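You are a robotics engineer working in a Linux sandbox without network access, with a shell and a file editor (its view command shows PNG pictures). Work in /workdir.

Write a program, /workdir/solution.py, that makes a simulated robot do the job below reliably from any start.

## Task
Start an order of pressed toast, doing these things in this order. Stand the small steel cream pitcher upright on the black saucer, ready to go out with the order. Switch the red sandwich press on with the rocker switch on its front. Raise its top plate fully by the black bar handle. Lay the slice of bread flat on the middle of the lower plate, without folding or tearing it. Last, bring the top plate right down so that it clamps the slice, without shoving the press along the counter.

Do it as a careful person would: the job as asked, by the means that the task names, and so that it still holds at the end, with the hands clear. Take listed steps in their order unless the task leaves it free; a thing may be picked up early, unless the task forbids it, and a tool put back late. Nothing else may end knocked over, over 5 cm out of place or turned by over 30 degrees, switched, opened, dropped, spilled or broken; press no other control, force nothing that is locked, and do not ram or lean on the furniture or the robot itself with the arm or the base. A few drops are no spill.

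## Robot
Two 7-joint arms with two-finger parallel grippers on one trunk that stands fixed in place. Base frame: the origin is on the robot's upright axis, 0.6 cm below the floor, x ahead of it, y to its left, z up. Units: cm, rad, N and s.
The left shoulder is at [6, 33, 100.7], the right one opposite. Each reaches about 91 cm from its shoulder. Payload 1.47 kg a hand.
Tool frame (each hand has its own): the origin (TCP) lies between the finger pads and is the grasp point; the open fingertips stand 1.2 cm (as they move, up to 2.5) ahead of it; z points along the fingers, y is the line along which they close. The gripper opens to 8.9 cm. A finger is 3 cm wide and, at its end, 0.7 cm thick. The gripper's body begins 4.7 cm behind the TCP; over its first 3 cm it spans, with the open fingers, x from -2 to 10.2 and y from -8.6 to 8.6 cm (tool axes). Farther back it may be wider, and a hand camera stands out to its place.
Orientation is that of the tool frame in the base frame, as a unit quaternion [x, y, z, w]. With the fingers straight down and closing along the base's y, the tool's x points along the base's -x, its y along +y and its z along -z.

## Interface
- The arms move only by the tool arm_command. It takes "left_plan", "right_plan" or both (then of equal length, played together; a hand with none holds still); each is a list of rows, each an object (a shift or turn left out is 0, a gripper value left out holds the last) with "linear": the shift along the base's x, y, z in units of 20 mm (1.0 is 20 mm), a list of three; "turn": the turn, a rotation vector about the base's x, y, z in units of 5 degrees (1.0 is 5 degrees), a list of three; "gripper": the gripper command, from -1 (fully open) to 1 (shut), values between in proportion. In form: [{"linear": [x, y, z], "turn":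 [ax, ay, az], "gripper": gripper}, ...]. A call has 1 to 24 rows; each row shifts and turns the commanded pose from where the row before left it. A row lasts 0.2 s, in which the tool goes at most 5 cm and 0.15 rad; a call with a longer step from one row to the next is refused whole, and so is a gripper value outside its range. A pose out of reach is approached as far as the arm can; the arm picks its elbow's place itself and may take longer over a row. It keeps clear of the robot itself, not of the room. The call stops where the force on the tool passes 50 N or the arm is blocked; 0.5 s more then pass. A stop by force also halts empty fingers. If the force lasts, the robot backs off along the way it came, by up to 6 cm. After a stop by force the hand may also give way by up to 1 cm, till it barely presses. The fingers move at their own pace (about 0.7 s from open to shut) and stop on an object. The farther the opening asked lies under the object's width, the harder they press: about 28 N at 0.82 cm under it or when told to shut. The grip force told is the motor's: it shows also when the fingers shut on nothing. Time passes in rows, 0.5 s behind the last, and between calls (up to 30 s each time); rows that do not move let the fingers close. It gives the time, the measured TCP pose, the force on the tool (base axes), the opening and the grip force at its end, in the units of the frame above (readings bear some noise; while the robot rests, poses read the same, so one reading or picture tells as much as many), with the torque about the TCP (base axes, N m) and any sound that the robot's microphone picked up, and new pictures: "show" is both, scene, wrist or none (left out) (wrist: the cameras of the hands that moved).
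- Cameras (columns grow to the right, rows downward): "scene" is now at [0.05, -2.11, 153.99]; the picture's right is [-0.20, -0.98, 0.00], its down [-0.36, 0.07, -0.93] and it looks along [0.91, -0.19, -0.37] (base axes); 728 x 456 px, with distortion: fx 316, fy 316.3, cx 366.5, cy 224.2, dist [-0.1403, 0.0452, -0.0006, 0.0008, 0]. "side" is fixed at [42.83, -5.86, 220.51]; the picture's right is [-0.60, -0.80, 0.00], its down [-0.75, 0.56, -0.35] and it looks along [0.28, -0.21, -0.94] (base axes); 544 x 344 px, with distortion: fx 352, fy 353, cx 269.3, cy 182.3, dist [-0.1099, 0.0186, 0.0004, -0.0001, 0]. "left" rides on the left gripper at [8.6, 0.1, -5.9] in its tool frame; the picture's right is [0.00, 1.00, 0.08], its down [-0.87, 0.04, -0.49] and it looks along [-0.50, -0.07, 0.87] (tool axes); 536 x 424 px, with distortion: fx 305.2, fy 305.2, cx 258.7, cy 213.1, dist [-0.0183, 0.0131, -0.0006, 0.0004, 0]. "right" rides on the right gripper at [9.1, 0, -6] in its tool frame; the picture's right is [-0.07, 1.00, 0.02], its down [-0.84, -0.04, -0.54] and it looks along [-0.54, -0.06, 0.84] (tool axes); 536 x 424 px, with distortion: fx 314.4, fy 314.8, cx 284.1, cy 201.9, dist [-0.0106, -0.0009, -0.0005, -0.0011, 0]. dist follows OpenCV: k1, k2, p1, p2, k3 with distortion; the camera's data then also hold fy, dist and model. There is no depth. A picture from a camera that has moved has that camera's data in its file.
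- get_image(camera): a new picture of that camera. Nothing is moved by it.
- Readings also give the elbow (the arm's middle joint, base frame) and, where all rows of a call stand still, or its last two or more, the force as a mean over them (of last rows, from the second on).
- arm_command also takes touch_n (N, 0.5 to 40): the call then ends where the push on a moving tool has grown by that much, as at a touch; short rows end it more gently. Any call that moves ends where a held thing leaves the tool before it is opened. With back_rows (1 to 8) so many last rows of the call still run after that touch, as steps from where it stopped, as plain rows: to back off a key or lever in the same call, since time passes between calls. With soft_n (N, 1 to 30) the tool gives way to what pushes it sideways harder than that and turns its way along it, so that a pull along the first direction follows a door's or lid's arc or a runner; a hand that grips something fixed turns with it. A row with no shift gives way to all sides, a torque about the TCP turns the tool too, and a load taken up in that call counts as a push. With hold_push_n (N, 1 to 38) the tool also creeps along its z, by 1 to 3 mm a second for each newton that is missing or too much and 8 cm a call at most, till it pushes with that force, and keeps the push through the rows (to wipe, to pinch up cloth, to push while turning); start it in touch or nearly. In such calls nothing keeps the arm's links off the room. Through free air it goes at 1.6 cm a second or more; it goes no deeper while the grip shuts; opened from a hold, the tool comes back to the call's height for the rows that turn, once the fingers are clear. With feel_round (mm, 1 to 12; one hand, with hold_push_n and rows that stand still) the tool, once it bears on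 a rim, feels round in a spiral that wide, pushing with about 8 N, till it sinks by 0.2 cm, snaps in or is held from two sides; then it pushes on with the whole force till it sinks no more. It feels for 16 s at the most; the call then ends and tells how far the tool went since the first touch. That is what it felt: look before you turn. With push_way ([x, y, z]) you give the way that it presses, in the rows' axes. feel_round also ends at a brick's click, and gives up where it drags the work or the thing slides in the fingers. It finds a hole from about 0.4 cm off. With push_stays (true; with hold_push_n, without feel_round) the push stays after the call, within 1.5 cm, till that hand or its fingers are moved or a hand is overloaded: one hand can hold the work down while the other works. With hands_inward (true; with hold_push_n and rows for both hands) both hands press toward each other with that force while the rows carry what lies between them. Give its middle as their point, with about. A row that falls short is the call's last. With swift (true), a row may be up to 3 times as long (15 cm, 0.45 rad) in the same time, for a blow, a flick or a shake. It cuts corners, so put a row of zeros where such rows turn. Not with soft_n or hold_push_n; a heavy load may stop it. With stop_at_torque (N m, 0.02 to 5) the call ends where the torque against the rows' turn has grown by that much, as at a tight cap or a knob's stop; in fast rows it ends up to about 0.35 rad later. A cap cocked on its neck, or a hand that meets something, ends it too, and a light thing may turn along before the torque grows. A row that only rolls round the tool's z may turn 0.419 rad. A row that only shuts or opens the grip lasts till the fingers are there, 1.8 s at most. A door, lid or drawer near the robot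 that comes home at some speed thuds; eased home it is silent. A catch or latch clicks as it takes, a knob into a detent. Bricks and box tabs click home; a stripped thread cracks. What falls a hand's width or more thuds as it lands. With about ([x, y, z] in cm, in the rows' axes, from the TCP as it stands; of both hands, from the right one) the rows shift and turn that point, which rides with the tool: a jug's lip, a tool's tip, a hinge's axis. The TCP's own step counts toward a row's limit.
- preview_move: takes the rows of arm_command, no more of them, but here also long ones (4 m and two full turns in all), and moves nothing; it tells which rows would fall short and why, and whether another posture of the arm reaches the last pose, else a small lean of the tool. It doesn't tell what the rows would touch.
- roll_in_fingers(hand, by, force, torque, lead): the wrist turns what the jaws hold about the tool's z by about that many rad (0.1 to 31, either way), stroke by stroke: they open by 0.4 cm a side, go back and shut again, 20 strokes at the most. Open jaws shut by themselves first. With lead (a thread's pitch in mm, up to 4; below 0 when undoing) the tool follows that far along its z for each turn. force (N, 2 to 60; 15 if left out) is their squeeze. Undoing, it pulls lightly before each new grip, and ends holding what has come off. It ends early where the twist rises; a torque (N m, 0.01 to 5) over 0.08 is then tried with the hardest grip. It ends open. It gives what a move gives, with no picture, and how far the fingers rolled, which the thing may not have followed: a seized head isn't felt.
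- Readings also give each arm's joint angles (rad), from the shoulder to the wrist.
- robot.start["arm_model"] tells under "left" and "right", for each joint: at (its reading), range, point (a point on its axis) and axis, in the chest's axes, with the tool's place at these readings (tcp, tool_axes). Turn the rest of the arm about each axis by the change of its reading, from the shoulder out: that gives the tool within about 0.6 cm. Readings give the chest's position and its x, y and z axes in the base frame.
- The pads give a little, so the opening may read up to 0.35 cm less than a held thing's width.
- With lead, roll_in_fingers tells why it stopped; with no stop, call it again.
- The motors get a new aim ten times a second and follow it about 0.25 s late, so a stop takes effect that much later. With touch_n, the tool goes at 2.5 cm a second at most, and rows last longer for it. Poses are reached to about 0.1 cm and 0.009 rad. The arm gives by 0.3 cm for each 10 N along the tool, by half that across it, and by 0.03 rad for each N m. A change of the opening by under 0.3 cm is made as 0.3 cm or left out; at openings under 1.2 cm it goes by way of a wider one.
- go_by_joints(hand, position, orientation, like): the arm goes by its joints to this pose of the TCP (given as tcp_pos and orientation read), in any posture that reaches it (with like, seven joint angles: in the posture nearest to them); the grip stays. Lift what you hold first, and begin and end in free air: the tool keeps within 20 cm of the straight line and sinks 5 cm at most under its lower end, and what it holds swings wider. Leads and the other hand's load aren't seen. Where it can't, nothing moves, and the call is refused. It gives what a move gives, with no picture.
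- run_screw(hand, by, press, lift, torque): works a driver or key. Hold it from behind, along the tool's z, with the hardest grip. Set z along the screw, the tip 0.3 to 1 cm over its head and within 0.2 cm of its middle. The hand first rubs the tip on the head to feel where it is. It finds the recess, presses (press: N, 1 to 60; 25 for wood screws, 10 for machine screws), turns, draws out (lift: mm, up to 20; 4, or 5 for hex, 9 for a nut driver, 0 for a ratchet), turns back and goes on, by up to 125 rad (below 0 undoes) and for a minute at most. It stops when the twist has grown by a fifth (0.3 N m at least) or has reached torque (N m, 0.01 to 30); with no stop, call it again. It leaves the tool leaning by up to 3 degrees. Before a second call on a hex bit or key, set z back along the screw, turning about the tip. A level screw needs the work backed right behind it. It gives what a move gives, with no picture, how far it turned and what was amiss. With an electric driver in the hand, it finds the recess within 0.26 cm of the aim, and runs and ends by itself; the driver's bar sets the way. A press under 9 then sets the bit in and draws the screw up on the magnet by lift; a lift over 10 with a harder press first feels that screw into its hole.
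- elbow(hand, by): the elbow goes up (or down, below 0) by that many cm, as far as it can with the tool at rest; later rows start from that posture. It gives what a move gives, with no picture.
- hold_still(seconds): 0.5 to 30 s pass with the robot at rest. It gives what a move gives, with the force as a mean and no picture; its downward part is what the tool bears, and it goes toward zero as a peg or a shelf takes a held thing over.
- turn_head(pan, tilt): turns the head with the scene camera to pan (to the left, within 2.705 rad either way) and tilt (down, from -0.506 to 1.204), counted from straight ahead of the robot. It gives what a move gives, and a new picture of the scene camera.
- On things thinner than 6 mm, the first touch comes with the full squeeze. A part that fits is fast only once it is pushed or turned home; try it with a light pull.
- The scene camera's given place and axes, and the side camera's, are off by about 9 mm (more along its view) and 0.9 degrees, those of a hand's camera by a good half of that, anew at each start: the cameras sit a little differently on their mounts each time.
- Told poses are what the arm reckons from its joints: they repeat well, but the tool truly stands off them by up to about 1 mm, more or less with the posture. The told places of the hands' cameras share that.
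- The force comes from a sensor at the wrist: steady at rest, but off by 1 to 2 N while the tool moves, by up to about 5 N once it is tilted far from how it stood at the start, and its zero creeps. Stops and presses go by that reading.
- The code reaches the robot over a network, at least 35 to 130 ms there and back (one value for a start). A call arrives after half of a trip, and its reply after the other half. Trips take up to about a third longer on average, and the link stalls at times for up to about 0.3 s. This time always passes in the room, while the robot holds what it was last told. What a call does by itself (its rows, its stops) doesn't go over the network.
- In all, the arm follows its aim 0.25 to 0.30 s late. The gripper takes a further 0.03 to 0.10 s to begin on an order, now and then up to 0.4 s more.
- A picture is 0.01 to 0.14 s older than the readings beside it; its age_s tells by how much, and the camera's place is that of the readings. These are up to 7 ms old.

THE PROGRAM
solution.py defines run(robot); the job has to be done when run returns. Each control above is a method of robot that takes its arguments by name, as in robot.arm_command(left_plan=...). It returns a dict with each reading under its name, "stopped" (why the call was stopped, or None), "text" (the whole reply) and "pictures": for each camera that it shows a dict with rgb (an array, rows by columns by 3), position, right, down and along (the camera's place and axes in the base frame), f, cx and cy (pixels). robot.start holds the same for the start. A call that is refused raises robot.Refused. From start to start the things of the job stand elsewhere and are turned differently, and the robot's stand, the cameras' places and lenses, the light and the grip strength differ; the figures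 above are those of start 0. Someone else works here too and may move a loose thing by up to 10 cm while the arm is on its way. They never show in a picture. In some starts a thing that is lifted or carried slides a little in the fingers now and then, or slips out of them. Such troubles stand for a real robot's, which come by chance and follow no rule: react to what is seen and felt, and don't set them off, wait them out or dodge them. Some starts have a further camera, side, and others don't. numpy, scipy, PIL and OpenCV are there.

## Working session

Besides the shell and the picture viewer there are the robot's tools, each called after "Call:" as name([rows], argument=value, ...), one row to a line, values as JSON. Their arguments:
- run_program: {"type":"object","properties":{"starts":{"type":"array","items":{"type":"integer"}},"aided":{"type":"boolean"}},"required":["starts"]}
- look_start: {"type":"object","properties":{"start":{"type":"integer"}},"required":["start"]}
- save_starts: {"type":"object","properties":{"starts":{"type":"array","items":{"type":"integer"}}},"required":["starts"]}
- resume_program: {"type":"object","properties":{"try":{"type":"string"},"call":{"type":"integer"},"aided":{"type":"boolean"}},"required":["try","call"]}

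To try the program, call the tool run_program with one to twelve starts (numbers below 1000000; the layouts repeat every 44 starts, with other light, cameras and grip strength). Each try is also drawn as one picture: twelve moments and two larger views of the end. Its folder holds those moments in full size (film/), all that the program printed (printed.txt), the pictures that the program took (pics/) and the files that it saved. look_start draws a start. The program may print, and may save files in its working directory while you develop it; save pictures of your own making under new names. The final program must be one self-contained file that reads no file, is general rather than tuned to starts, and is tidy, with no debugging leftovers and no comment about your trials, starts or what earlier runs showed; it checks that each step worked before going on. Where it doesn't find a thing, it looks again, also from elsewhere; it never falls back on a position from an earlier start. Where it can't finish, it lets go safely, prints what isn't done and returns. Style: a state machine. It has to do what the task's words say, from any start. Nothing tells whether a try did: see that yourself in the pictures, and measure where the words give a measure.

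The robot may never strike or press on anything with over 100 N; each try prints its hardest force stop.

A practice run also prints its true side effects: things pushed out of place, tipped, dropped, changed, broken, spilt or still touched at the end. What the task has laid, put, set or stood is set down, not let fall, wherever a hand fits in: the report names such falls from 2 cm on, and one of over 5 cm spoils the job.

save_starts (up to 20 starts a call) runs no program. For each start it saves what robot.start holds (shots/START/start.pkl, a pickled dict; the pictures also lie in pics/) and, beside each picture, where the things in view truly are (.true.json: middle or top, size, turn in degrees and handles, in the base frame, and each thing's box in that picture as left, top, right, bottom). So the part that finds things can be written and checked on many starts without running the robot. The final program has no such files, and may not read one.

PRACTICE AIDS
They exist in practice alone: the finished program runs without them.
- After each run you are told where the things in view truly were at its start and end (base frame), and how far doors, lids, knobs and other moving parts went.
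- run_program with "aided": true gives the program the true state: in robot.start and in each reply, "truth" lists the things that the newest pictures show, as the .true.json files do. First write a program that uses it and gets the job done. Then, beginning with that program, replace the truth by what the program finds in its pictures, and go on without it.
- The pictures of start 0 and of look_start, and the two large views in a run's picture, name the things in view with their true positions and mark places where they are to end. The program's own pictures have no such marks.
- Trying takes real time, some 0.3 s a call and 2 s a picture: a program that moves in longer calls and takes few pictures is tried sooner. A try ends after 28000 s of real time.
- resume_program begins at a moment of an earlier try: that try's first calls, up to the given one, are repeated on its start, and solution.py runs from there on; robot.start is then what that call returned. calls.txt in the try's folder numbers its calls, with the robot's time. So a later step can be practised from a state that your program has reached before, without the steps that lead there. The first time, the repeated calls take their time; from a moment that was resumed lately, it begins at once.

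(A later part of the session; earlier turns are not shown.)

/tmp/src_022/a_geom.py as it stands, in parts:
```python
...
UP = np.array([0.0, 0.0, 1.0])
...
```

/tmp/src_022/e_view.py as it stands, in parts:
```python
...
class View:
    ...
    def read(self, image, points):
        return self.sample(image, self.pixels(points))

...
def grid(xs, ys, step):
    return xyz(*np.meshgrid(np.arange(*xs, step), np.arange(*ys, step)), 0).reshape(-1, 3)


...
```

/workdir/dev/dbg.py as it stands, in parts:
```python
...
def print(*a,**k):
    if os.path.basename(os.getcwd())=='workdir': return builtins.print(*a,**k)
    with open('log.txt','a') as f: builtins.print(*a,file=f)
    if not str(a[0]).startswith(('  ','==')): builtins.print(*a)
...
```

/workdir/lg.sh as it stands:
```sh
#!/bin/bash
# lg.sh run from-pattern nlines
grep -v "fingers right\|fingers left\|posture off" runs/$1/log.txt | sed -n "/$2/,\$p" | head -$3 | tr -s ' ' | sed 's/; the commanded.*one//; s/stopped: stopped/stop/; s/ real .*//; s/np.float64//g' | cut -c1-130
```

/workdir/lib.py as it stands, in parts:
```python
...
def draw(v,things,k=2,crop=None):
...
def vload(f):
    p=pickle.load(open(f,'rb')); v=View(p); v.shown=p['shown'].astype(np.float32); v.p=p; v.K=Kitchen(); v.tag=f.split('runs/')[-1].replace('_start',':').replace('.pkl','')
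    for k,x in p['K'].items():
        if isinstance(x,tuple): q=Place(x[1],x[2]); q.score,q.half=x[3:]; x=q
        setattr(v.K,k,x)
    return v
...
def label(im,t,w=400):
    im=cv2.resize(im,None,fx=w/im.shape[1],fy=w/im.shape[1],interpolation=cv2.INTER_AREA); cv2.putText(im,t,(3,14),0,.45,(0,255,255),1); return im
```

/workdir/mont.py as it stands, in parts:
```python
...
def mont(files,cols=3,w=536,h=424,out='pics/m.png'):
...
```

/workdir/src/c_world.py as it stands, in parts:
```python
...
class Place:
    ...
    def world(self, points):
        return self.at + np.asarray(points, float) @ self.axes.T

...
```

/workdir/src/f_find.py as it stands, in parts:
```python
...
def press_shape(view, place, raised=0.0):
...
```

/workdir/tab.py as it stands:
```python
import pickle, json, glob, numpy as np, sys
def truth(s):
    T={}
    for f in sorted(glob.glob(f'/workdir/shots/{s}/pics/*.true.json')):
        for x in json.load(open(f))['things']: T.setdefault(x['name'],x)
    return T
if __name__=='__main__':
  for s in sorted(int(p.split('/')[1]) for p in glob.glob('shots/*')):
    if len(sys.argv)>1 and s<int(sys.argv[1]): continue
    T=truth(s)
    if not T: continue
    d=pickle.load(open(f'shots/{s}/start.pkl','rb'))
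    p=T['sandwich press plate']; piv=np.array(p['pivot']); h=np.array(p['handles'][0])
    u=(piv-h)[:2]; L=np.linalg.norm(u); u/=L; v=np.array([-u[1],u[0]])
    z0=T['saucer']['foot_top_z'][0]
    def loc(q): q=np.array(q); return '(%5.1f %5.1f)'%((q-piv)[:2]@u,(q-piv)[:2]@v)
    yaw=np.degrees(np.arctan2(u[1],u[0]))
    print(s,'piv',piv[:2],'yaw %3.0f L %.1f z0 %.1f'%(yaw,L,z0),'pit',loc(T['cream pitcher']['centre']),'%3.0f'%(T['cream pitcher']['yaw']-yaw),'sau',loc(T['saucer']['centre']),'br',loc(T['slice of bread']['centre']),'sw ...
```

```bash
cd /workdir && for s in 18 10; do echo "#### $s"; ./lg.sh 032_start$s '== check_slice' 60; done; echo; echo '### 14'; ./lg.sh 032_start14 '== check_pitcher' 22; echo '### 6'; grep "ease\|headroom" runs/032_start6/log.txt | cut -c1-100; for s in 16 6 5 8 9 11 12 14; do echo $s $(grep -h "shut w\|up w" runs/032_start$s/log.txt | cut -c1-26); done
```

```text
#### 18
== check_slice call 81 t 142.7
 chose right 0.18 [(0, 70)] [-0.55 -0.77 0.7 2.57 -0.17 0.75 1.05]
 found slice <[ 52.38 -41.91 90.53] -68.0> 1.00 [5.67 5.42] err [-0.22 -0.01 0.05] -0.7
== slide_to_edge call 83 t 145.1
 chose right 0.95 [(<[ 44.04 -32.49 90.53] -48.5>, (-228.48495773206943), 90)] [-0.34 -0.01 0.13 1.78 0. 1.36 -2.16]
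 found slice <[ 52.64 -41.89 90.53] -67.0> 1.00 [5.7 5.35] err [0.04 0.01 0.05] 0.3
 slid [ 0.6 -0.9 1.2]
 found slice <[ 43.92 -32.59 90.53] -50.0> 1.00 [5.78 5.36] err [-0.08 0.11 0.15] -2.5
== lay_slice call 92 t 173.4
 POSTURE 24 24 [ 1.25 -0.01 -0.37 2.36 2.12 -1.26 0.74] [ 0.43 0. -0.44 -0. -0. -0.01 0. ]
 LED off [ 0.43 0. -0.44 -0. -0. -0.01 0. ]
 chose right 0.28 [(0, 20, 90, 0, 7)] [ 1.25 -0.01 -0.37 2.36 2.12 -1.26 0.74]
 found slice <[ 43.53 -32.55 90.53] -50.0> 0.96 [5.94 5.4 ] err [-0.47 0.15 0.15] -2.5
 shut w 0.96 g 2.4 F [ 0. -0.1 0.3] (array([-0.11, 0.01, 5.49]), array([ 3.09, 43.47, 1.37]))
 stop in row 7 (right hand): the held thing left the tool [array([ 0.3, -0.7, -0.1])]
lay_slice: stopped in row 7 (right hand): the held thing left the tool
== check_slice call 108 t 199.5
 chose right 0.28 [(0, 70)] [-0.14 -0.92 0.69 2.58 -0.17 1.09 1.31]
 found slice <[ 47.1 -36.37 90.53] -48.0> 1.00 [5.65 5.38] err [-0.2 0.03 0.05] 0.0
== slide_to_edge call 113 t 206.4
 chose right 0.43 [(<[ 43.81 -32.66 90.53] -48.5>, (-48.48495773206943), 90)] [-0.29 -0.21 0.17 1.99 0.04 1.35 0.71]
 found slice <[ 47.14 -36.44 90.53] -49.0> 1.00 [5.78 5.4 ] err [-0.16 -0.04 0.05] -1.0
 slid [ 0.9 -0.3 0.9]
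 found slice <[ 44.14 -33.01 90.53] -48.0> 1.00 [5.47 5.35] err [ 0.04 -0.21 0.15] -2.2
== lay_slice call 121 t 231.1
 POSTURE 24 24 [ 1.25 -0.02 -0.37 2.37 2.12 -1.26 0.74] [ 0.42 0.01 -0.42 -0.01 0. -0.01 0. ]
 LED off [ 0.42 0.01 -0.42 -0.01 0. -0.01 0. ]
 chose right 0.15 [(0, 20, 90, 0, 7)] [ 1.25 -0.02 -0.37 2.37 2.12 -1.26 0.74]
 found slice <[ 43.65 -32.59 90.53] -47.0> 0.97 [5.94 5.33] err [-0.45 0.21 0.15] -1.2
 shut w 0.71 g 3.7 F [ 0.3 -0.5 0.3] (array([-0.08, 0.02, 5.65]), array([ 3.24, 43.34, 1.27]))
 up w 0.68 g 3.1 F [ 0.3 -0.3 -0.2] (array([-0.07, 1.6 , 5.57]), array([13.01, 43.37, 6.57]))
== check_slice call 140 t 268.1
 chose right 0.39 [(-15, 70)] [ 0.09 -0.49 -0.08 2.26 2.37 -1.13 -1.76]
 found press <[ 49.12 -69.03 90.53] -34.9> 0.67 err [ 0.02 -0.03 0.08] -0.1
 found slice <[ 37.88 -61.07 96.43] -34.0> 1.00 [5.71 5.38] err [-0.02 0.13 0.05] 0.5
== lower_plate call 143 t 272.2
 chose right 4.91 (0, 35, 10, 90, 15, 0.5) [-1.34 -0.23 0.89 1.89 1.77 -0.37 0. ]
 arc 100.0 92.0 92.2 [2.65 0.39 5.9 ] [0. 0. 0.]
 arc 92.0 60.0 59.8 [-1.64 -2.37 2.4 ] [-0.29 0.03 -0.1 ]
 arc 60.0 1.3 1.9 [0.36 0.01 0.3 ] [0. 0. 0.]
== check_lowered call 157 t 306.7
 plate 0.47 0.39 [0.47]
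Done: the pitcher is on the saucer, and the press is on and shut on the slice.
#### 10
== check_slice call 85 t 150.7
 chose right 0.14 [(0, 70)] [-0.74 -0.53 1.48 2.05 0.04 0.58 0.78]
 found slice <[58.68 8.4 91.3 ] 27.0> 1.00 [5.66 5.4 ] err [-0.02 -0.1 0.22] -0.4
== slide_to_edge call 88 t 155.2
 chose left 1.27 [(<[46.92 7.48 91.3 ] 4.4>, (-175.5643882660792), 90)] [-0.24 0.62 1.06 1.19 -0.53 1.62 -1.96]
 found slice <[58.7 8.35 91.3 ] 26.0> 1.00 [5.65 5.39] err [-0. -0.15 0.22] -1.4
 slid [-0.3 -0.2 1. ]
 found slice <[48.69 7.61 91.3 ] 10.0> 0.99 [5.67 5.34] err [-0.11 0.01 0.22] 1.0
slide_to_edge: the slice did not follow the fingers
== check_slice call 99 t 185.7
 chose left 0.27 [(0, 70)] [-0.05 -0.87 0.84 2.54 0.14 0.71 0.75]
 found slice <[48.57 7.53 91.3 ] 10.0> 0.99 [5.65 5.34] err [-0.23 -0.07 0.22] 1.0
== slide_to_edge call 103 t 192.5
 chose left 0.9 [(<[46.92 7.4 91.3 ] 4.4>, (4.435611733920813), 90)] [-0.15 0.11 0.72 1.65 -0.07 1.4 0.76]
 found slice <[48.79 7.59 91.3 ] 10.0> 0.98 [5.77 5.32] err [-0.01 -0.01 0.22] 1.0
 slid [0.2 0.1 1.1]
 found slice <[47.66 7.45 91.3 ] 7.0> 1.00 [5.66 5.32] err [ 0.06 -0.05 0.22] -1.1
== lay_slice call 111 t 220.4
 chose right 0.72 [(0, 20, -90, -45, 7)] [ 0.77 -0.12 0.32 2.27 -1.2 0.81 0.26]
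 found slice <[47.43 7.69 91.3 ] 8.0> 0.97 [5.85 5.25] err [-0.17 0.19 0.22] -0.1
 shut w 0.97 g 1.9 F [ 1.9 -1.7 -0.6] (array([ 0.01, -0.19, 5.41]), array([ 2.94, 42.28, 1.2 ]))
 stop in row 10 (right hand): the held thing left the tool [array([ 1.2, -1.2, -0.5])]
lay_slice: stopped in row 10 (right hand): the held thing left the tool
== check_slice call 127 t 249.3
 chose right 0.16 [(0, 70)] [ 0.01 -0.42 0.99 2.24 -0.36 0.72 1.19]
 found slice <[53.26 8.32 91.3 ] 3.0> 1.00 [5.65 5.4 ] err [-0.14 0.02 0.22] -0.1
== slide_to_edge call 130 t 253.3
 chose right 0.58 [(<[46.88 7.82 91.3 ] 4.4>, (4.435611733920813), 90)] [ 0.71 0.69 0. 0.77 -0. 1.68 0.66]
 found slice <[53.45 8.3 91.3 ] 3.0> 1.00 [5.76 5.44] err [ 0.05 -0. 0.22] -0.1
 slid [ 0.9 -0.4 1.7]
 found slice <[47.31 7.93 91.3 ] 4.0> 1.00 [5.45 5.34] err [0.31 0.03 0.32] -1.1
== lay_slice call 139 t 278.2
 chose right 0.17 [(0, 20, -90, 15, 7)] [ 0.38 -0.14 0.7 2.26 -1.15 0.77 0.24]
 found slice <[46.72 7.98 91.3 ] 3.0> 0.96 [5.98 5.24] err [-0.28 0.08 0.32] -2.1
 shut w 0.68 g 3.9 F [ 1.9 -1.8 -0.7] (array([ 0.01, -0.2 , 5.62]), array([ 3.18, 42.77, 1.1 ]))
 up w 0.65 g 3.6 F [ 1.1 -1.2 -0.1] (array([ 0.04, -1.85, 5.63]), array([12.91, 42.81, 6.3 ]))
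== check_slice call 157 t 314.3
 chose right 0.23 [(0, 70)] [-0.45 -0.48 0.69 2.3 0.32 0.51 -0. ]
 found press <[ 79.85 -12.95 91.3 ] 21.3> 0.83 err [0.15 0.05 0.25] 0.1
 found slice <[ 66.96 -17.57 97.2 ] 36.0> 1.00 [5.71 5.48] err [ 0.06 -0.07 0.22] -0.7
== lower_plate call 162 t 321.9
 chose right 3.4 (0, 20, 10, -90, 0, 0.5) [-0.22 0.46 0.59 1.39 -0.4 -0.03 -1.43]
 arc 100.0 92.0 92.0 [ 3.92 -2.6 4.1 ] [0. 0. 0.]
 arc 92.0 60.0 59.9 [ 1.81 0.8 -3. ] [-0.15 0.18 -0.2 ]
 arc 60.0 1.3 1.9 [ 1.48 -2.83 -0.3 ] [0. 0. 0.]
== check_lowered call 175 t 351.3
 plate 0.47 0.64 [0.47]
Done: the pitcher is on the saucer, and the press is on and shut on the slice.

### 14
== check_pitcher call 18 t 33.5
 chose right 0.16 [(0, 70)] [ 1.75 0.45 -1.01 1.27 -0.15 1.08 0.85]
 found saucer <[51.62 28.3 92.1 ] -0.0> 0.64 err [0.12 0.2 0. ] 0.0
 found pitcher <[66.59 -3.64 92.1 ] 30.0> 0.17 err [ -8.12 -10.38 0. ] -79.0
check_pitcher: the hand's camera does not find both pitcher and saucer
== check_pitcher call 22 t 38.2
 found saucer <[51.62 28.61 92.1 ] -0.0> 0.76 err [0.12 0.51 0. ] 0.0
 found pitcher <[74.82 7.07 92.1 ] 111.0> 0.82 err [0.11 0.33 0. ] 2.0
 chose left 0.12 [(0, 70)] [-0.18 -0.6 0.51 2.17 -0. 0.83 0.43]
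 found saucer <[51.61 28.21 92.1 ] -0.0> 0.60 err [0.11 0.11 0. ] 0.0
 found pitcher <[74.86 6.88 92.1 ] 111.0> 0.57 err [0.16 0.14 0. ] 2.0
== move_pitcher call 27 t 43.6
 chose left 3.88 [(-30, 44, 7.4)] [-0.1 0.32 0.48 1.79 -0.18 0.27 0.01]
 found pitcher <[74.75 6.76 92.1 ] 105.0> 0.60 err [0.04 0.03 0. ] -4.0
 found saucer <[51.54 28.2 92.1 ] 0.0> 0.46 err [0.04 0.1 0. ] 0.0
 stop in row 19 (left hand): TOUCH [array([ 0. , 0.3, -1.9])]
 sunk -0.11
== check_pitcher call 39 t 72.1
 chose left 0.28 [(0, 70)] [-0.34 -1.1 0.46 2.7 0.47 0.77 -0.1 ]
 found saucer <[51.58 28.15 92.1 ] -0.0> 0.64 err [0.08 0.05 0. ] 0.0
 found pitcher <[51.75 28.43 93. ] 111.0> 0.61 err [0.12 0.19 0. ] 1.0
== switch_on call 43 t 76.7
### 6
   headroom -1.8 overreach -16.2
   headroom -1.4 knob [ 32.04 -10.35  26.49]
   ease 1.5416666666665773 [-0.01  0.04  0.  ] [-0.12 -2.9   0.6 ]
   ease 1.5416666666665773 [-0.    0.06  0.  ] [-0.35 -4.99  0.6 ]
   ease 1.5416666666665773 [-0.01  0.07  0.  ] [-0.65 -6.77  0.7 ]
   ease 1.5416666666665773 [0.02 0.11 0.  ] [ 1.12 -8.07 -0.1 ]
   ease 1.5416666666665773 [0.02 0.15 0.01] [ 2.06 -9.58 -0.1 ]
   ease 1.5416666666665773 [0.05 0.2  0.02] [  3.38 -11.34   0.  ]
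   ease 1.5416666666665773 [0.1  0.33 0.05] [  3.47 -11.45   0.1 ]
   ease 1.5416666666665773 [0.07 0.46 0.07] [  3.5  -12.06   0.  ]
   ease 1.5416666666665773 [0.17 0.69 0.07] [  4.37 -12.35   1.  ]
   ease 1.5416666666665773 [0.17 1.08 0.07] [  4.02 -11.01   0.9 ]
   ease 1.5416666666665773 [0.16 1.09 0.07] [  3.91 -12.91   1.  ]
   ease 1.5416666666665773 [0.17 1.45 0.06] [  3.72 -11.88   0.8 ]
   ease 1.5416666666665773 [0.16 1.46 0.06] [  3.58 -13.17   1.1 ]
   ease 1.5416666666665773 [0.15 1.8  0.05] [  3.32 -11.84   1.3 ]
   headroom 0.4 overreach -15.5
   headroom 0.4 knob [ 32.04 -10.3   26.49]
   headroom 0.4 overreach -15.4
16 shut w 0.67 g 4.7 F [- up w 0.65 g 3.0 F [-0.
6 shut w 0.92 g 2.6 F [- up w 0.88 g 1.9 F [-0.
5 shut w 0.94 g 2.5 F [ up w 0.94 g 1.7 F [ 0.
8 shut w 0.96 g 1.8 F [ up w 0.96 g 1.8 F [ 0.
9 shut w 0.96 g 1.6 F [ up w 0.96 g 1.5 F [ 0.
11 shut w 0.93 g 2.2 F [- up w 0.9 g 1.8 F [-1.1
12 shut w 0.97 g 2.1 F [ up w 0.97 g 1.8 F [ 0.
14 shut w 0.69 g 4.3 F [ up w 0.64 g 2.7 F [-0.
```

```bash
cd /workdir && for d in runs/029* runs/032*; do echo $(basename $d) $(grep -h "^   plate" $d/log.txt | sed 's/ *plate/|/'); done; cat t7.py t11.py lib.py; cat src/e_view.py
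```

```text
029_start0 | 0.63 0.47 [0.63] | 0.56 0.44 [0.56] | 0.60 0.44 [0.6] | 0.31 0.90 [0.09 0.72] | 0.63 0.55 [0.63]
029_start16 | 0.59 0.58 [0.59] | 0.60 0.60 [0.6] | 0.32 0.89 [0. 0.72]
029_start2 | 0.64 0.39 [0.64] | 0.36 0.79 [0.13 0.69] | 0.63 0.37 [0.63]
029_start3 | 0.66 0.62 [0.66] | 0.34 0.89 [0. 0.76] | 0.50 0.63 [0.5]
029_start4 | 0.60 0.41 [0.6] | 0.35 0.88 [0.07 0.76] | 0.47 0.39 [0.47]
029_start57 | 0.55 0.49 [0.55] | 0.54 0.49 [0.54] | 0.57 0.50 [0.57] | 0.56 0.50 [0.56] | 0.28 0.90 [0.13 0.18] | 0.26 0.85 [0.06 0.21] | 0.30 0.91 [0.23 0.37] | 0.61 0.41 [0.61]
029_start6 | 0.57 0.42 [0.57] | 0.57 0.41 [0.57] | 0.58 0.41 [0.58] | 0.58 0.41 [0.58] | 0.30 0.77 [0.13 0.69] | 0.41 0.42 [0.41]
029_start7 | 0.61 0.43 [0.61] | 0.35 0.89 [0.06 0.74] | 0.46 0.43 [0.46]
032_start10 | 0.64 0.62 [0.64] | 0.33 0.79 [0.12 0.73] | 0.47 0.64 [0.47]
032_start11 | 0.59 0.38 [0.59] | 0.27 0.88 [0.18 0.73] | 0.50 0.47 [0.5]
032_start12 | 0.54 0.43 [0.54] | 0.39 0.87 [0.1 0.68] | 0.47 0.43 [0.47]
032_start14 | 0.55 0.43 [0.55] | 0.34 0.82 [0.07 0.73] | 0.47 0.42 [0.47]
032_start16 | 0.59 0.60 [0.59] | 0.60 0.60 [0.6] | 0.33 0.90 [0. 0.72] | 0.42 0.53 [0.42]
032_start18 | 0.60 0.43 [0.6] | 0.34 0.88 [0.01 0.37] | 0.47 0.39 [0.47]
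032_start5 | 0.60 0.43 [0.6] | 0.30 0.81 [0.14 0.72] | 0.53 0.43 [0.53]
032_start6 | 0.56 0.42 [0.56] | 0.56 0.41 [0.56] | 0.31 0.78 [0.16 0.69] | 0.42 0.42 [0.42]
032_start8 | 0.60 0.44 [0.6] | 0.32 0.88 [0.08 0.74] | 0.52 0.38 [0.52]
032_start9 | 0.54 0.44 [0.54] | 0.37 0.80 [0.01 0.37] | 0.37 0.40 [0.37]
from lib import *
from fake import Fake
exec(open('/workdir/dev/dbg.py').read())
def job(run,n):
    R=pickle.load(open(f'runs/{run}/s{n:03d}.pkl','rb'))
    f=Fake(int(run.split('start')[1])%44); f.start={**f.start,**R['start']}
    j=Job(f)
    for o,d in zip((j,j.body,j.eyes,j.kitchen),R['parts']): unplain(o,d)
    return j,f
if __name__=='__main__':
    j,f=job('019_start7',46); b=j.body; K=j.kitchen
    q=b.joints('right'); print(q,b.pose('right')[0],b.now['right_elbow'],b.force('right'),'rest',b.rest)
    arm=b.arms['right']
    goal=q+np.array([0.09,0.03,-0.16,0.11,-0.34,-0.2,0.06])
    for qq in (q,goal):
        c,r=arm.balls(qq[None],0)
        print(qq,{n:(round(float((s(c)-r).min()),1),int((s(c)-r).argmin())) for n,s in {**K.solids(),**b.own_parts('right')}.items() if (s(c)-r).min()<9}, b.strain('right',qq[None],0,K.solids()))
        d=np.linalg.norm(c[0][:,None]-c[0][None],axis=-1)-r[:,None]-r[None]
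        print(d[HAND_BALLS:HAND_BALLS+5,HAND_BALLS+7:].round(1), d[HAND_BALLS+7:HAND_BALLS+12,:HAND_BALLS].min(1),d[HAND_BALLS+7:HAND_BALLS+12,:HAND_BALLS].argmin(1))
    print(arm.limits)
from lib import *
def disp(T,z):
    a=np.array(T['oat ring knob']['pivot']); b=np.array(T['corn flake knob']['pivot']) if 'corn flake knob' in T else None
    yaw=bearing(a-b)-90 if b is not None else bearing(T['oat ring knob']['axis'])
    return Place(np.r_[a[:2],z],yaw)
if __name__=='__main__':
  ims=[]
  for f in sorted(glob.glob('runs/022*/v*switch_on_[lr]*')+glob.glob('runs/022*/v*check_raised_[lr]*')+glob.glob('runs/019*/v*check_raised_[lr]*')):
    v=vload(f); T=v.p['truth']
    if 'oat ring knob' not in T or v.p['opening']<5 or T['sandwich press plate']['now']>5: continue
    tp=tplace(T,'press'); Dd=disp(T,tp.at[2]); p=refine(v,press_shape,tp,1,(3,3,0,10))
    v.at=tp.world(p.local(v.at)); v.axes=v.axes@p.axes@tp.axes.T
    v.K.press=tp; S=v.K.solids(); S={n:S[n] for n in('press','top plate','bowl') if n in S}
    res=[]
    for pts,out in((xyz(np.arange(-2,22,.5),10,.4),(0,1,0)),(xyz(-8,np.arange(-25,9,.5),0),(-1,0,0))):
        pts=np.array([q for q in pts if in_sight(v.at,Dd.world(q),S)])
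        if len(pts)<4: res+=[np.nan,0]; continue
        q=fit(v,Dd,[(v.dark,.4,pts,np.tile(out,(len(pts),1)))],(25,12,5,3),(3,3,0,0)); res+=[(Dd.local(q.at)+pts[0])@np.abs(out),q.score]
    print(v.tag,np.array(res),'counter in D',Dd.local(v.K.counter.at),round(v.K.counter.yaw-Dd.yaw,1),'press',Dd.local(tp.at)[:2],round(tp.yaw-Dd.yaw,1))
import glob
for _f in sorted(glob.glob('/workdir/src/*.py')): exec(compile(open(_f).read(),_f,'exec'))
import pickle, json, sys, time
from mont import mont
from tab import truth
from dev.cam import load
def start(s): return pickle.load(open(f'/workdir/shots/{s}/start.pkl','rb'))
np.set_printoptions(precision=2,suppress=True,linewidth=170)
CAL11={'left':np.array([.38,-.36,-.1]),'right':np.array([-.4,.37,-.42])}
def v11(f):
    f=glob.glob('/workdir/runs/'+f[:3]+'_start11/v'+f[3:]+'*')[0]; p=pickle.load(open(f,'rb')); v=View(p); v.p=p
    if 'pose' in p:
        v.at=v.at-p['pose'][1]@CAL11['left' if 'left' in f else 'right']; b=hand_balls(p['opening']); v.hide(p['pose'][0]+b[:,:3]@p['pose'][1].T,b[:,3]+.5)
    return v
def draw(v,things,k=2,crop=None):
    im=cv2.resize((255*(v.rgb[:,:,::-1]/255.)**.8*(.6+.4*v.shown[...,None])).astype(np.uint8),None,fx=k,fy=k,interpolation=cv2.INTER_CUBIC)
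    allp=[]
    for P in things:
        for p in (v.pixels(P)+.5)*k:
            if np.abs(p).max()<1e4: cv2.circle(im,tuple(p.astype(int)),1 if k>1.5 else 0,(0,255,0),-1); allp.append(p)
    if crop and allp:
        a=np.clip(np.min(allp,0)-crop,0,np.array(im.shape[1::-1])-10).astype(int); b=np.maximum(np.max(allp,0)+crop,10).astype(int); im=im[a[1]:b[1],a[0]:b[0]]
    return im
def head(s):
    d=start(s); v=View(d['pictures']['scene'])
    for h in HANDS:
        c,r=Arm(d['arm_model'][h],np.array(d['chest position'])).balls(np.array([d[h+'_joint angles']]),OPEN); v.hide(c[0],r+1.2)
    return v
def tplaces(T):
    z0=T['saucer']['foot_top_z'][0]; p=T['sandwich press plate']; o={}
    o['press']=Place(p['pivot'][:2]+[z0],bearing(np.subtract(p['pivot'],p['handles'][0])))
    c=T['cream pitcher']; o['pitcher']=Place(np.r_[c['centre'][:2],z0]-1.55*level(c['yaw']),c['yaw'])
    for n,m in(('saucer','saucer'),('bowl','bowl'),('bread','slice of bread')):
        if m in T: o[n]=Place(T[m]['centre'][:2]+[z0])
    k=np.array(T['slice of bread']['corners']); o['bread'].yaw=bearing(k[1]-k[0]+k[2]-k[3])
    return o
def vload(f):
    p=pickle.load(open(f,'rb')); v=View(p); v.shown=p['shown'].astype(np.float32); v.p=p; v.K=Kitchen(); v.tag=f.split('runs/')[-1].replace('_start',':').replace('.pkl','')
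    for k,x in p['K'].items():
        if isinstance(x,tuple): q=Place(x[1],x[2]); q.score,q.half=x[3:]; x=q
        setattr(v.K,k,x)
    return v
def tplace(T,name):
    t=T.get({'press':'sandwich press plate','pitcher':'cream pitcher','slice':'slice of bread'}.get(name,name))
    if not t: return None
    if name=='press': return Place(np.array(t['pivot'])-HINGE,bearing(t['axis'])-90 if t['now']>30 else bearing(np.subtract(t['pivot'],t['handles'][0])))
    if name=='slice': k=np.array(t['corners']); return Place(np.array(t['centre'])-.62*UP,bearing(k[1]-k[0]+k[2]-k[3]))
    return Place(np.r_[t['centre'][:2],t['foot_top_z'][0]]-1.55*level(t['yaw'])*(name=='pitcher'),t['yaw'])
def label(im,t,w=400):
    im=cv2.resize(im,None,fx=w/im.shape[1],fy=w/im.shape[1],interpolation=cv2.INTER_AREA); cv2.putText(im,t,(3,14),0,.45,(0,255,255),1); return im
# ---------------------------------------------------------------- pictures

class View:
    """One picture, with its camera's place and the maps in which things are looked for."""

    def __init__(self, picture):
        self.at = np.array(picture["position"], float)
        self.axes = np.array([picture["right"], picture["down"], picture["along"]], float)
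        self.focal = np.array([picture["f"], picture.get("fy", picture["f"])])
        self.centre = np.array([picture["cx"], picture["cy"]])
        self.distortion = picture.get("dist", np.zeros(5))
        self.rgb = np.asarray(picture["rgb"], np.float32)
        red, green, blue = np.log(cv2.GaussianBlur(self.rgb, (0, 0), 0.6) + 12).transpose(2, 0, 1)
        self.dark, self.pale, self.red, self.grey = -red, blue, red - green, blue - red
        self.crumb = self.pale - 2 * self.red
        self.shown = np.ones(red.shape, np.float32)

    def pixels(self, points):
        seen = (points - self.at) @ self.axes.T
        x, y = np.moveaxis(np.clip(seen[..., :2] / np.maximum(seen[..., 2:], 0.01), -9, 9), -1, 0)
        k1, k2, p1, p2, k3 = self.distortion
        r2 = np.minimum(x * x + y * y, 2.5)
        radial = np.maximum(1 + k1 * r2 + k2 * r2 ** 2 + k3 * r2 ** 3, 0.7)
        return self.centre + self.focal * np.stack([x * radial + 2 * p1 * x * y + p2 * (r2 + 2 * x * x),
                                                    y * radial + 2 * p2 * x * y + p1 * (r2 + 2 * y * y)], -1)

    def sample(self, image, pixels):
        """The map's values at these pixels: NaN outside the picture and where the robot is in the way."""
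        where = np.moveaxis(pixels[..., ::-1], -1, 0)
        return ndimage.map_coordinates(np.where(self.shown > 0, image, np.nan), where, order=1, cval=np.nan)

    def read(self, image, points):
        return self.sample(image, self.pixels(points))

    def hide(self, centres, radii):
        """Marks what these balls cover."""
        for centre, radius in zip(centres, radii):
            if (centre - self.at) @ self.axes[2] > radius + 1:
                hull = cv2.convexHull(self.pixels(centre + radius * BALL).astype(np.int32))
                cv2.fillConvexPoly(self.shown, hull, 0)

    def silhouette(self, bodies, n):
        """Points along the common outline of convex bodies (given by their corners), and the ways outward."""
        hulls = [body[cv2.convexHull(self.pixels(body).astype(np.float32), returnPoints=False)[:, 0]] for body in bodies]
        sides = [unit(np.cross(np.roll(hull, -1, 0) - self.at, hull - self.at)) for hull in hulls]
        points, out = [], []
        for hull, side in zip(hulls, sides):
            loop = np.vstack([hull, hull[:1]])
            run = np.r_[0, np.cumsum(np.linalg.norm(np.diff(unit(loop - self.at), axis=0), axis=1))]
            stops = (np.arange(n) + 0.5) / n * run[-1]
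            points.append(np.column_stack([np.interp(stops, run, column) for column in loop.T]))
            out.append(side[np.searchsorted(run, stops) - 1])
        points, out = np.vstack(points), np.vstack(out)
        free = np.all([((points - self.at) @ side.T).max(1) > -1e-3 for side in sides], 0)
        return points[free], out[free]


def ring(radius, height, n=48):
    return radius * level(np.arange(n) * 360 / n) + height * UP


def slab(middle, half, corner, n=32):
    """The corners of a level rectangle with round corners."""
    out = level((np.arange(n) + 0.5) * 360 / n)
    return middle + np.sign(out) * (np.r_[half, 0] - corner) + corner * out


BALL = np.vstack([ring(cos(a), sin(a), 12) for a in range(-75, 76, 30)])


def edges(view, image, least, points, out, reach):
    """Looks across an outline for where the map falls most steeply outward.

    Gives those pixels, the outward directions and the fall over the least one (NaN where it is hidden)."""
    pixels = view.pixels(points)
    along = unit(view.pixels(points + 0.05 * unit(np.cross(points - view.at, out))) - pixels)
    out = along[:, ::-1] * [1, -1]
    steps = np.arange(-reach - 1, reach + 1.1, 0.25)
    profile = view.sample(image, pixels[:, None] + steps[:, None] * out[:, None])
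    fall, steps = ndimage.uniform_filter1d(np.nan_to_num(profile[:, :-8] - profile[:, 8:]), 5, axis=1), steps[4:-4]
    fall = (np.abs(fall) if least < 0 else fall) / abs(least)
    best = (fall * (1 - 0.3 * (steps / (reach + 2)) ** 2)).argmax(1)
    size = np.where(np.isnan(profile[:, profile.shape[1] // 2]), np.nan, fall[np.arange(len(best)), best])
    return pixels + steps[best, None] * out, out, size


def fit(view, guess, outlines, reaches, loose=(3, 3, 0, 0)):
    """Shifts and turns a place, as loosely as told for x, y, z and yaw, till its outlines lie on edges.

    An outline is (map, least fall, points, ways outward) in the place's frame; with a least fall
    below zero a rise does as well. The place that is given back bears a score: the share of the
    outlines that was found, where a hidden stretch counts as half missed."""
    prior = values = np.r_[guess.at, guess.yaw]
    stiffness = np.maximum(loose, 1e-4) ** -2.0
    points = np.vstack([outline[2] for outline in outlines])

    def misses(v):
        return ((view.pixels(Place(v[:3], v[3]).world(points)) - found) * out).sum(1)

    for reach in reaches:
        place = Place(values[:3], values[3])
        found, out, fall = map(np.concatenate, zip(*(edges(view, image, least, place.world(line), ways @ place.axes.T, reach)
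                                                     for image, least, line, ways in outlines)))
        trust = np.clip(2 * np.nan_to_num(fall) - 1, 0, 1)
        for _ in range(3):
            miss = misses(values)
            J = np.column_stack([(misses(values + step) - miss) / 0.01 for step in 0.01 * np.eye(4)])
            weighted = J.T * trust / (1 + (miss / (0.5 * reach)) ** 2) ** 2 / 4
            values = values - np.linalg.solve(weighted @ J + np.diag(stiffness),
                                              weighted @ miss + stiffness * (values - prior))
    place = Place(values[:3], values[3])
    place.score = (trust * np.exp(-(misses(values) / (0.6 * reach)) ** 2)).sum() / (len(fall) - np.isnan(fall).sum() / 2)
    return place


def contrast(view, image, least, points, out, spots):
    """For each shift of an outline, how well the map is higher just inside it than just outside."""
    rise = view.read(image, spots[:, None] + (points - out)) - view.read(image, spots[:, None] + (points + out))
    rise = np.abs(rise) if least < 0 else rise
    return np.nansum(np.tanh(rise / abs(2 * least)), 1) / (rise.shape[1] - np.isnan(rise).sum(1) / 2)


def peaks(spots, scores, n, apart):
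    """The indices of the best few spots that lie that far apart."""
    scores, best = scores.copy(), []
    while len(best) < n and np.isfinite(scores).any():
        best.append(scores.argmax())
        scores[np.linalg.norm(spots - spots[best[-1]], axis=1) < apart] = -np.inf
    return best


def grid(xs, ys, step):
    return xyz(*np.meshgrid(np.arange(*xs, step), np.arange(*ys, step)), 0).reshape(-1, 3)


def finger_shift(view, pose, opening):
    """Where a hand's camera sees its own fingers, against where they are: the error of its told place."""
    pad = [((-0.01, 0.13), (1.18, 0.25), (1.39, 0.34), (1.48, 0.55), (1.48, 3.6))]
    parts = pad + [((0.13, 0.62), (1.6, 0.4), (1.6, 3.8)), ((0.62, 1.29), (0.84, 1.33), (0.84, 4.6))]
    tip = 0.125 + 0.95 * lead(opening)
    bodies = [pose[0] + [(0.15 + x * end, side * (opening / 2 + y), tip - back)
                         for y in part[0] for x, back in part[1:] for end in (1, -1)] @ pose[1].T
              for part in parts for side in (1, -1)]

    def free_edge(shift):
        points, out = view.silhouette([body + shift for body in bodies], 50)
        x, y, z = ((points - shift - pose[0]) @ pose[1]).T
        free = z > tip - 3.4
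        return points[free] - shift, out[free]

    points, out = free_edge(0)
    spots = np.vstack([grid((-1.5, 1.5), (-1.5, 1.5), 0.12) + z * UP for z in np.arange(-1.6, 1.7, 0.4)]) @ view.axes
    place = Place(spots[contrast(view, view.dark, 0.2, points, 0.12 * out, spots).argmax()])
    for reaches in ((5, 4), (3, 2.5)):
        place = fit(view, place, [(view.dark, 0.2, *free_edge(place.at))], reaches, (1, 1, 1, 0))
    return place
```

View /workdir/runs/032_start10/film.png

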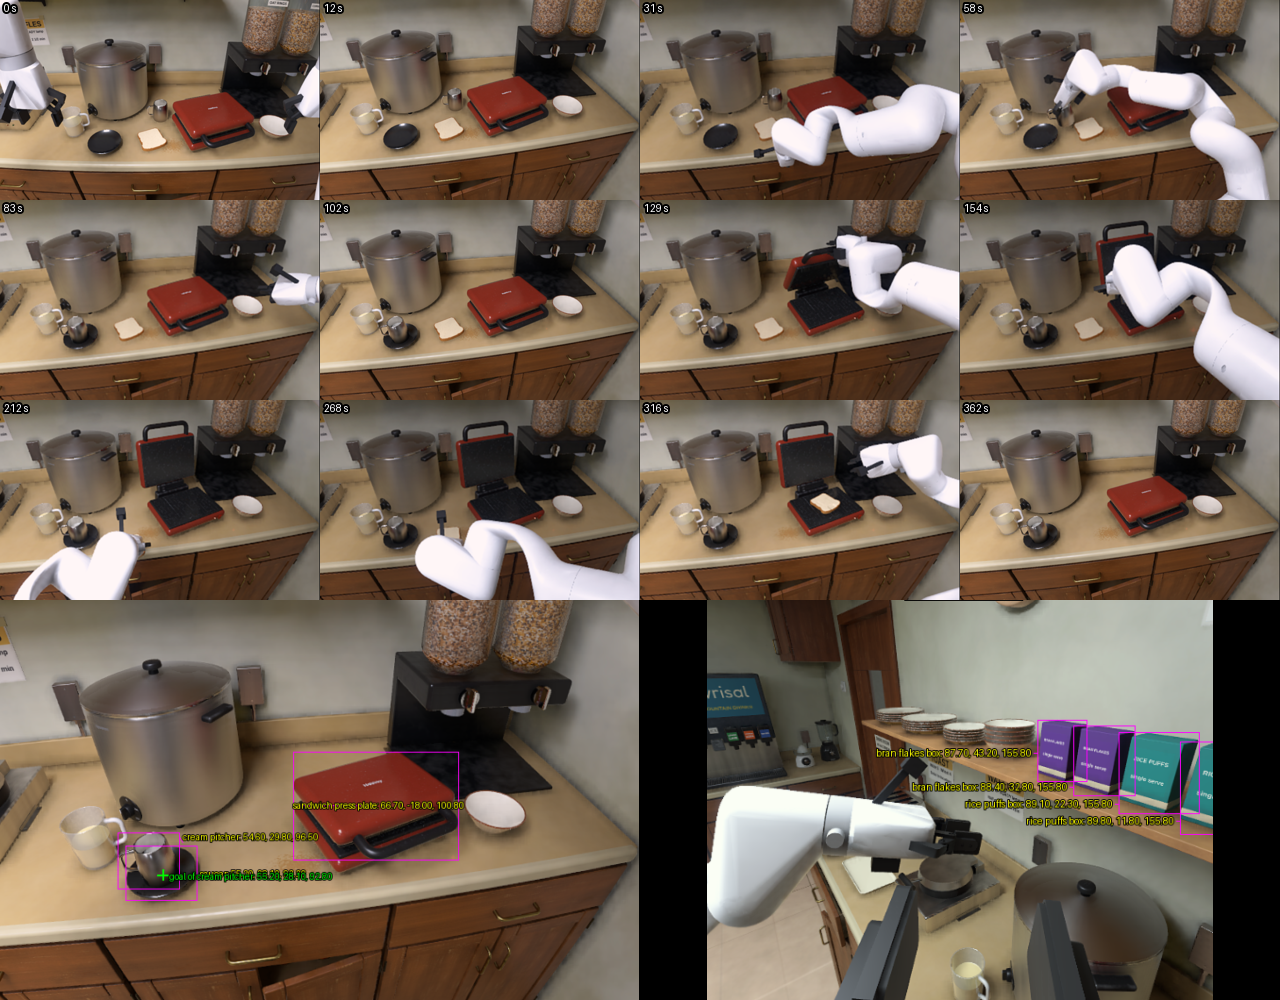

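```bash
cd /workdir && cat > t14.py <<'EOF'
from lib import *
ims=[]
for d in ['032_start18','032_start9','029_start57','032_start8']:
  for f in sorted(glob.glob(f'runs/{d}/v*check_raised_scene*')):
    v=vload(f); T=v.p['truth']
    if T['sandwich press plate']['now']<50: continue
    p=v.K.press
    P=[p.world(o[2]) for a in(81,100) for o in press_shape(v,p,a)[1:]]
    ims.append(label(draw(v,P,3,110),v.tag,420))
cv2.imwrite('pics/m.png',mont(ims,3))
EOF
sed -n 1,20p mont.py; python3 t14.py
```

```text
import sys,cv2,numpy as np
def mont(files,cols=3,w=536,h=424,out='pics/m.png'):
    ims=[]
    for f in files:
        im=cv2.imread(f) if isinstance(f,str) else f
        s=min(w/im.shape[1],h/im.shape[0]); im=cv2.resize(im,None,fx=s,fy=s,interpolation=cv2.INTER_AREA if s<1 else cv2.INTER_CUBIC)[:h,:w]
        c=np.zeros((h,w,3),np.uint8); c[:im.shape[0],:im.shape[1]]=im
        if isinstance(f,str): cv2.putText(c,f.split('/')[-1][:-4],(3,14),0,.5,(0,255,255),1)
        ims.append(c)
    while len(ims)%cols: ims.append(np.zeros((h,w,3),np.uint8))
    cv2.imwrite(out,np.vstack([np.hstack(ims[i:i+cols]) for i in range(0,len(ims),cols)]))
if __name__=='__main__':
    mont(sys.argv[4:],*map(int,sys.argv[1:4]))Traceback (most recent call last):
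  File "/workdir/t14.py", line 10, in <module>
    cv2.imwrite('pics/m.png',mont(ims,3))
    ~~~~~~~~~~~^^^^^^^^^^^^^^^^^^^^^^^^^^
cv2.error: OpenCV(4.12.0) /io/opencv/modules/imgcodecs/src/loadsave.cpp:1146: error: (-215:Assertion failed) !_img.empty() in function 'imwrite'
```

View /workdir/pics/m.png

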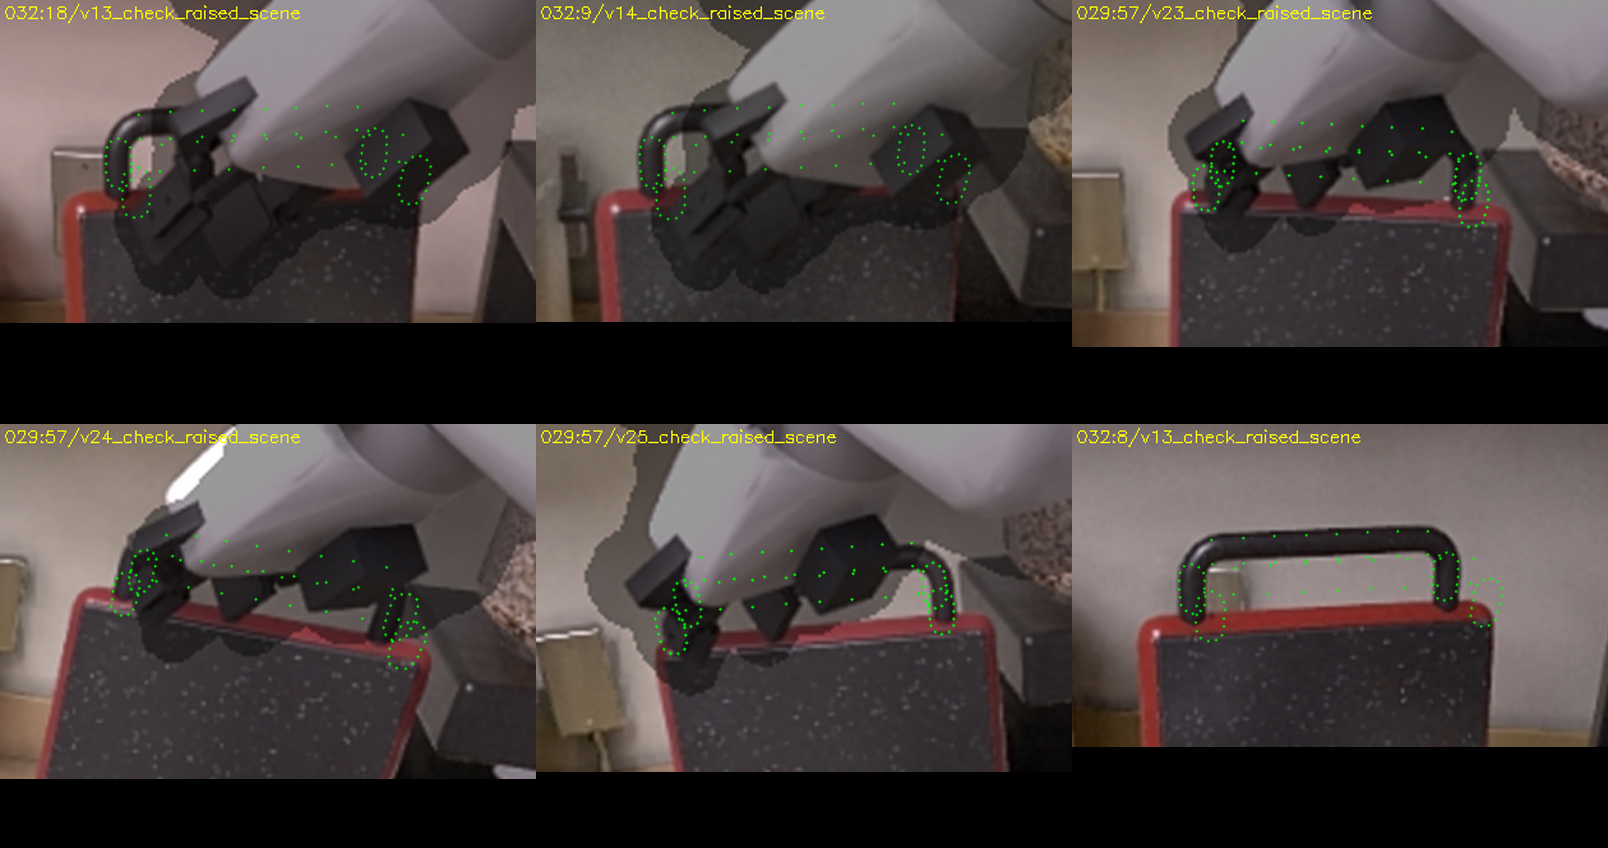

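```bash
cd /workdir && cat > t14.py <<'EOF'
from lib import *
A={0:[],1:[]}
for f in sorted(glob.glob(f'runs/0[23]*/v*check_raised_scene*')+glob.glob(f'runs/0[23]*/v*check_lowered_scene*')):
    v=vload(f); T=v.p['truth']
    if 'sandwich press plate' not in T: continue
    p=v.K.press; now=T['sandwich press plate']['now']
    r=v.read(v.red,p.world(grid((-20,-6),(-10,11),2)+12*UP))
    A[int(now>50)].append((np.nanmedian(r),np.nanmedian(v.red)))
for k in A: a=np.array(A[k]); print(k,len(a),a.min(0),a.max(0))
EOF
python3 t14.py
```

```text
0 70 [0.24 0.06] [1.11 0.25]
1 36 [-0.01  0.05] [0.23 0.23]
```

```bash
cd /workdir && cat > t14.py <<'EOF'
from lib import *
A={0:[],1:[]}
for f in sorted(glob.glob(f'runs/0[123]*/v*check_raised_scene*')+glob.glob(f'runs/0[123]*/v*check_lowered_scene*')+glob.glob(f'runs/0[123]*/v*align_scene*')):
    try: v=vload(f)
    except Exception: continue
    T=v.p['truth']
    if 'sandwich press plate' not in T: continue
    p=v.K.press; now=T['sandwich press plate']['now']
    r=v.read(v.red,p.world(grid((-20,-6),(-10,11),2)+12*UP))
    A[int(now>50)].append((round(float(np.nanmedian(r)),2),round(float(np.nanmedian(v.red)),2),v.tag[:11]))
print(sorted(A[0])[:14]); print(sorted(A[1])[-8:])
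EOF
python3 t14.py
```

```text
[(0.21, 0.15, '016:0/v05_c'), (0.21, 0.15, '016:0/v09_c'), (0.21, 0.15, '016:0/v13_c'), (0.21, 0.16, '016:0/v02_c'), (0.21, 0.16, '016:0/v06_c'), (0.21, 0.16, '016:0/v10_c'), (0.21, 0.2, '016:0/v03_c'), (0.21, 0.2, '016:0/v07_c'), (0.21, 0.2, '016:0/v11_c'), (0.22, 0.14, '016:0/v04_c'), (0.22, 0.14, '016:0/v08_c'), (0.22, 0.14, '016:0/v12_c'), (0.24, 0.16, '022:57/v27_'), (0.81, 0.09, '019:17/v02_')]
[(0.22, 0.13, '022:6/v22_c'), (0.22, 0.17, '022:6/v21_c'), (0.22, 0.18, '022:6/v23_c'), (0.23, 0.19, '022:6/v20_c'), (0.5, 0.14, '013:0/v07_a'), (0.5, 0.14, '013:0/v09_a'), (0.5, 0.14, '013:0/v11_a'), (0.51, 0.14, '013:0/v05_a')]
```

```bash
cd /workdir && for d in runs/029* runs/032*; do echo $(basename $d) $(sed -n '/== feel/,/== check_p/p' $d/log.txt | grep "TOUCH\|felt" | sed 's/stopped: stopped in//; s/hand): TOUCH//; s/array//; s/\(\.[0-9][0-9]\)[0-9]*/\1/g' | tr -s ' ') "| z" $(grep "found press" $d/log.txt | sed -n 4p | sed 's/.*err//') $(grep -h slid $d/log.txt|head -1); done
```

```text
029_start0 row 10 (right [([-0.2, 0. , 0.7])] row 16 (right [([-0.6, 0.1, -0.1])] felt 92.08 0.06 [ 0.35 58.9 -1.05] | z [ 0.12 -0.14 0.04] 0.3 == slide_to_edge call 129 t 226.3 real 420
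029_start16 row 10 (right [([-0.4, 0. , 1.4])] row 11 (right [([-0.5, 0.1, 0.2])] felt 92.13 -0.05 [-0.49 41.86 -1.06] | z [ 0.05 -0. -0.01] 0.5 == slide_to_edge call 109 t 194.4 real 375
029_start2 row 9 (right [([ 0.2, -0.3, 0.5])] row 15 (right [([-0.8, 0. , -0.3])] felt 91.45 0.15 [ 0.25 56.91 -0.94] | z [ 0.05 -0.26 0.01] -0.2 == slide_to_edge call 89 t 160.2 real 322
029_start3 row 9 (right [([0.2, 0.1, 0.7])] row 13 (right [([-0.2, 0. , 0.4])] felt 91.27 0.10 [-0.06 56.05 -1.16] | z [-0.12 -0.13 0.03] 0.0 == slide_to_edge call 99 t 171.9 real 324
029_start4 row 9 (right [([ 1. , -0.1, 0.2])] row 13 (right [([ 0.8, 0.4, -0.1])] felt 91.78 0.08 [-0.43 56.82 -1.14] | z [0.1 0.14 0.04] 0.2 == slide_to_edge call 92 t 172.7 real 321
029_start57 row 10 (right [([0.2, 0.2, 0.7])] row 13 (right [([-0.3, 0. , -0.6])] felt 90.76 0.05 [-0.1 56.02 -0.81] | z [0.03 0.09 0.01] 0.0 == slide_to_edge call 146 t 259.9 real 491
029_start6 row 11 (right [([-0.3, -0.2, 0.3])] row 15 (right [([ 0. , -0.5, 0.1])] felt 90.72 -0.15 [ 0.18 28.68 -0.89] | z [ 0.07 0.37 -0.03] 0.3 == slide_to_edge call 152 t 264.5 real 527
029_start7 row 9 (right [([0.4, 0.4, 0.7])] row 14 (right [([ 0.1, 0.4, -0.3])] felt 92.24 0.18 [ 0.01 31.33 -0.79] | z [-0.21 -0.22 -0.01] 0.1 == slide_to_edge call 95 t 182.5 real 337
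032_start10 row 10 (right [([ 0.6, -0.9, 0.5])] row 15 (right [([ 0.1, -0.4, 0.2])] felt 91.30 0.00 [ 0. 34.96 -1.07] | z [-0.11 0.02 0.25] 0.1 == slide_to_edge call 88 t 155.2 real 295
032_start11 row 8 (right [([-1.6, 1. , 0.6])] row 14 (right [([-2.5, 1. , 0. ])] felt 92.08 0.27 [ 0.07 61.64 -0.85] | z [-0.28 0.08 0.14] -0.1 == slide_to_edge call 87 t 160.9 real 299
032_start12 row 9 (right [([0.6, 0.7, 0.9])] row 12 (right [([-0.2, 1. , 0. ])] felt 90.76 0.06 [-0.44 60.14 -1.11] | z [ 0.02 -0.2 0.12] -0.2 == slide_to_edge call 83 t 152.4 real 285
032_start14 row 10 (right [([0.4, 0.2, 0.5])] row 11 (right [([-0.3, 0.1, 0.4])] felt 92.10 -0.00 [-0.5 55.12 -1.13] | z [0.08 0.07 0.05] -0.1 == slide_to_edge call 101 t 177.8 real 340
032_start16 row 11 (right [([-0.4, -0.1, 1.1])] row 11 (right [([-0.3, -0.1, 0.7])] felt 92.14 -0.03 [-0.54 44.56 -1.07] | z [ 0.05 -0. -0. ] 0.5 == slide_to_edge call 110 t 208.8 real 370
032_start18 row 8 (right [([ 0.1, -0.2, 0.2])] row 10 (right [([ 0.1, 0. , -0.1])] felt 90.52 0.18 [-0.68 51.38 -1.11] | z [-0.18 -0.12 0.08] -0.8 == slide_to_edge call 83 t 145.1 real 307
032_start5 row 9 (right [([-0.1, 0. , 0.4])] row 12 (right [([-0.3, 0.3, 0. ])] felt 90.94 0.09 [-0.41 66.94 -1.16] | z [0.15 0.01 0.1 ] 0.2 == slide_to_edge call 87 t 161.2 real 299
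032_start6 row 10 (right [([-0.2, -0.3, 0.6])] row 16 (right [([-0.3, -0.2, 0.1])] felt 90.70 -0.12 [ 0.29 25.81 -0.83] | z [ 0.04 0.39 -0.04] 0.4 == slide_to_edge call 129 t 216.4 real 409
032_start8 row 9 (right [([-0.1, -0.3, -0.2])] row 14 (right [([ 0. , 0.6, -0.7])] felt 92.06 0.21 [-0.23 58.27 -1.11] | z [0.21 0.28 0.02] 0.6 == slide_to_edge call 88 t 165.1 real 306
032_start9 row 9 (right [([ 1.3, 0.6, -0.6])] row 14 (right [([ 1. , 0.3, -0.4])] felt 91.83 -0.01 [-0.02 56.56 -0.82] | z [ 0.01 -0. -0.02] 0.5 == slide_to_edge call 97 t 176.6 real 324
```

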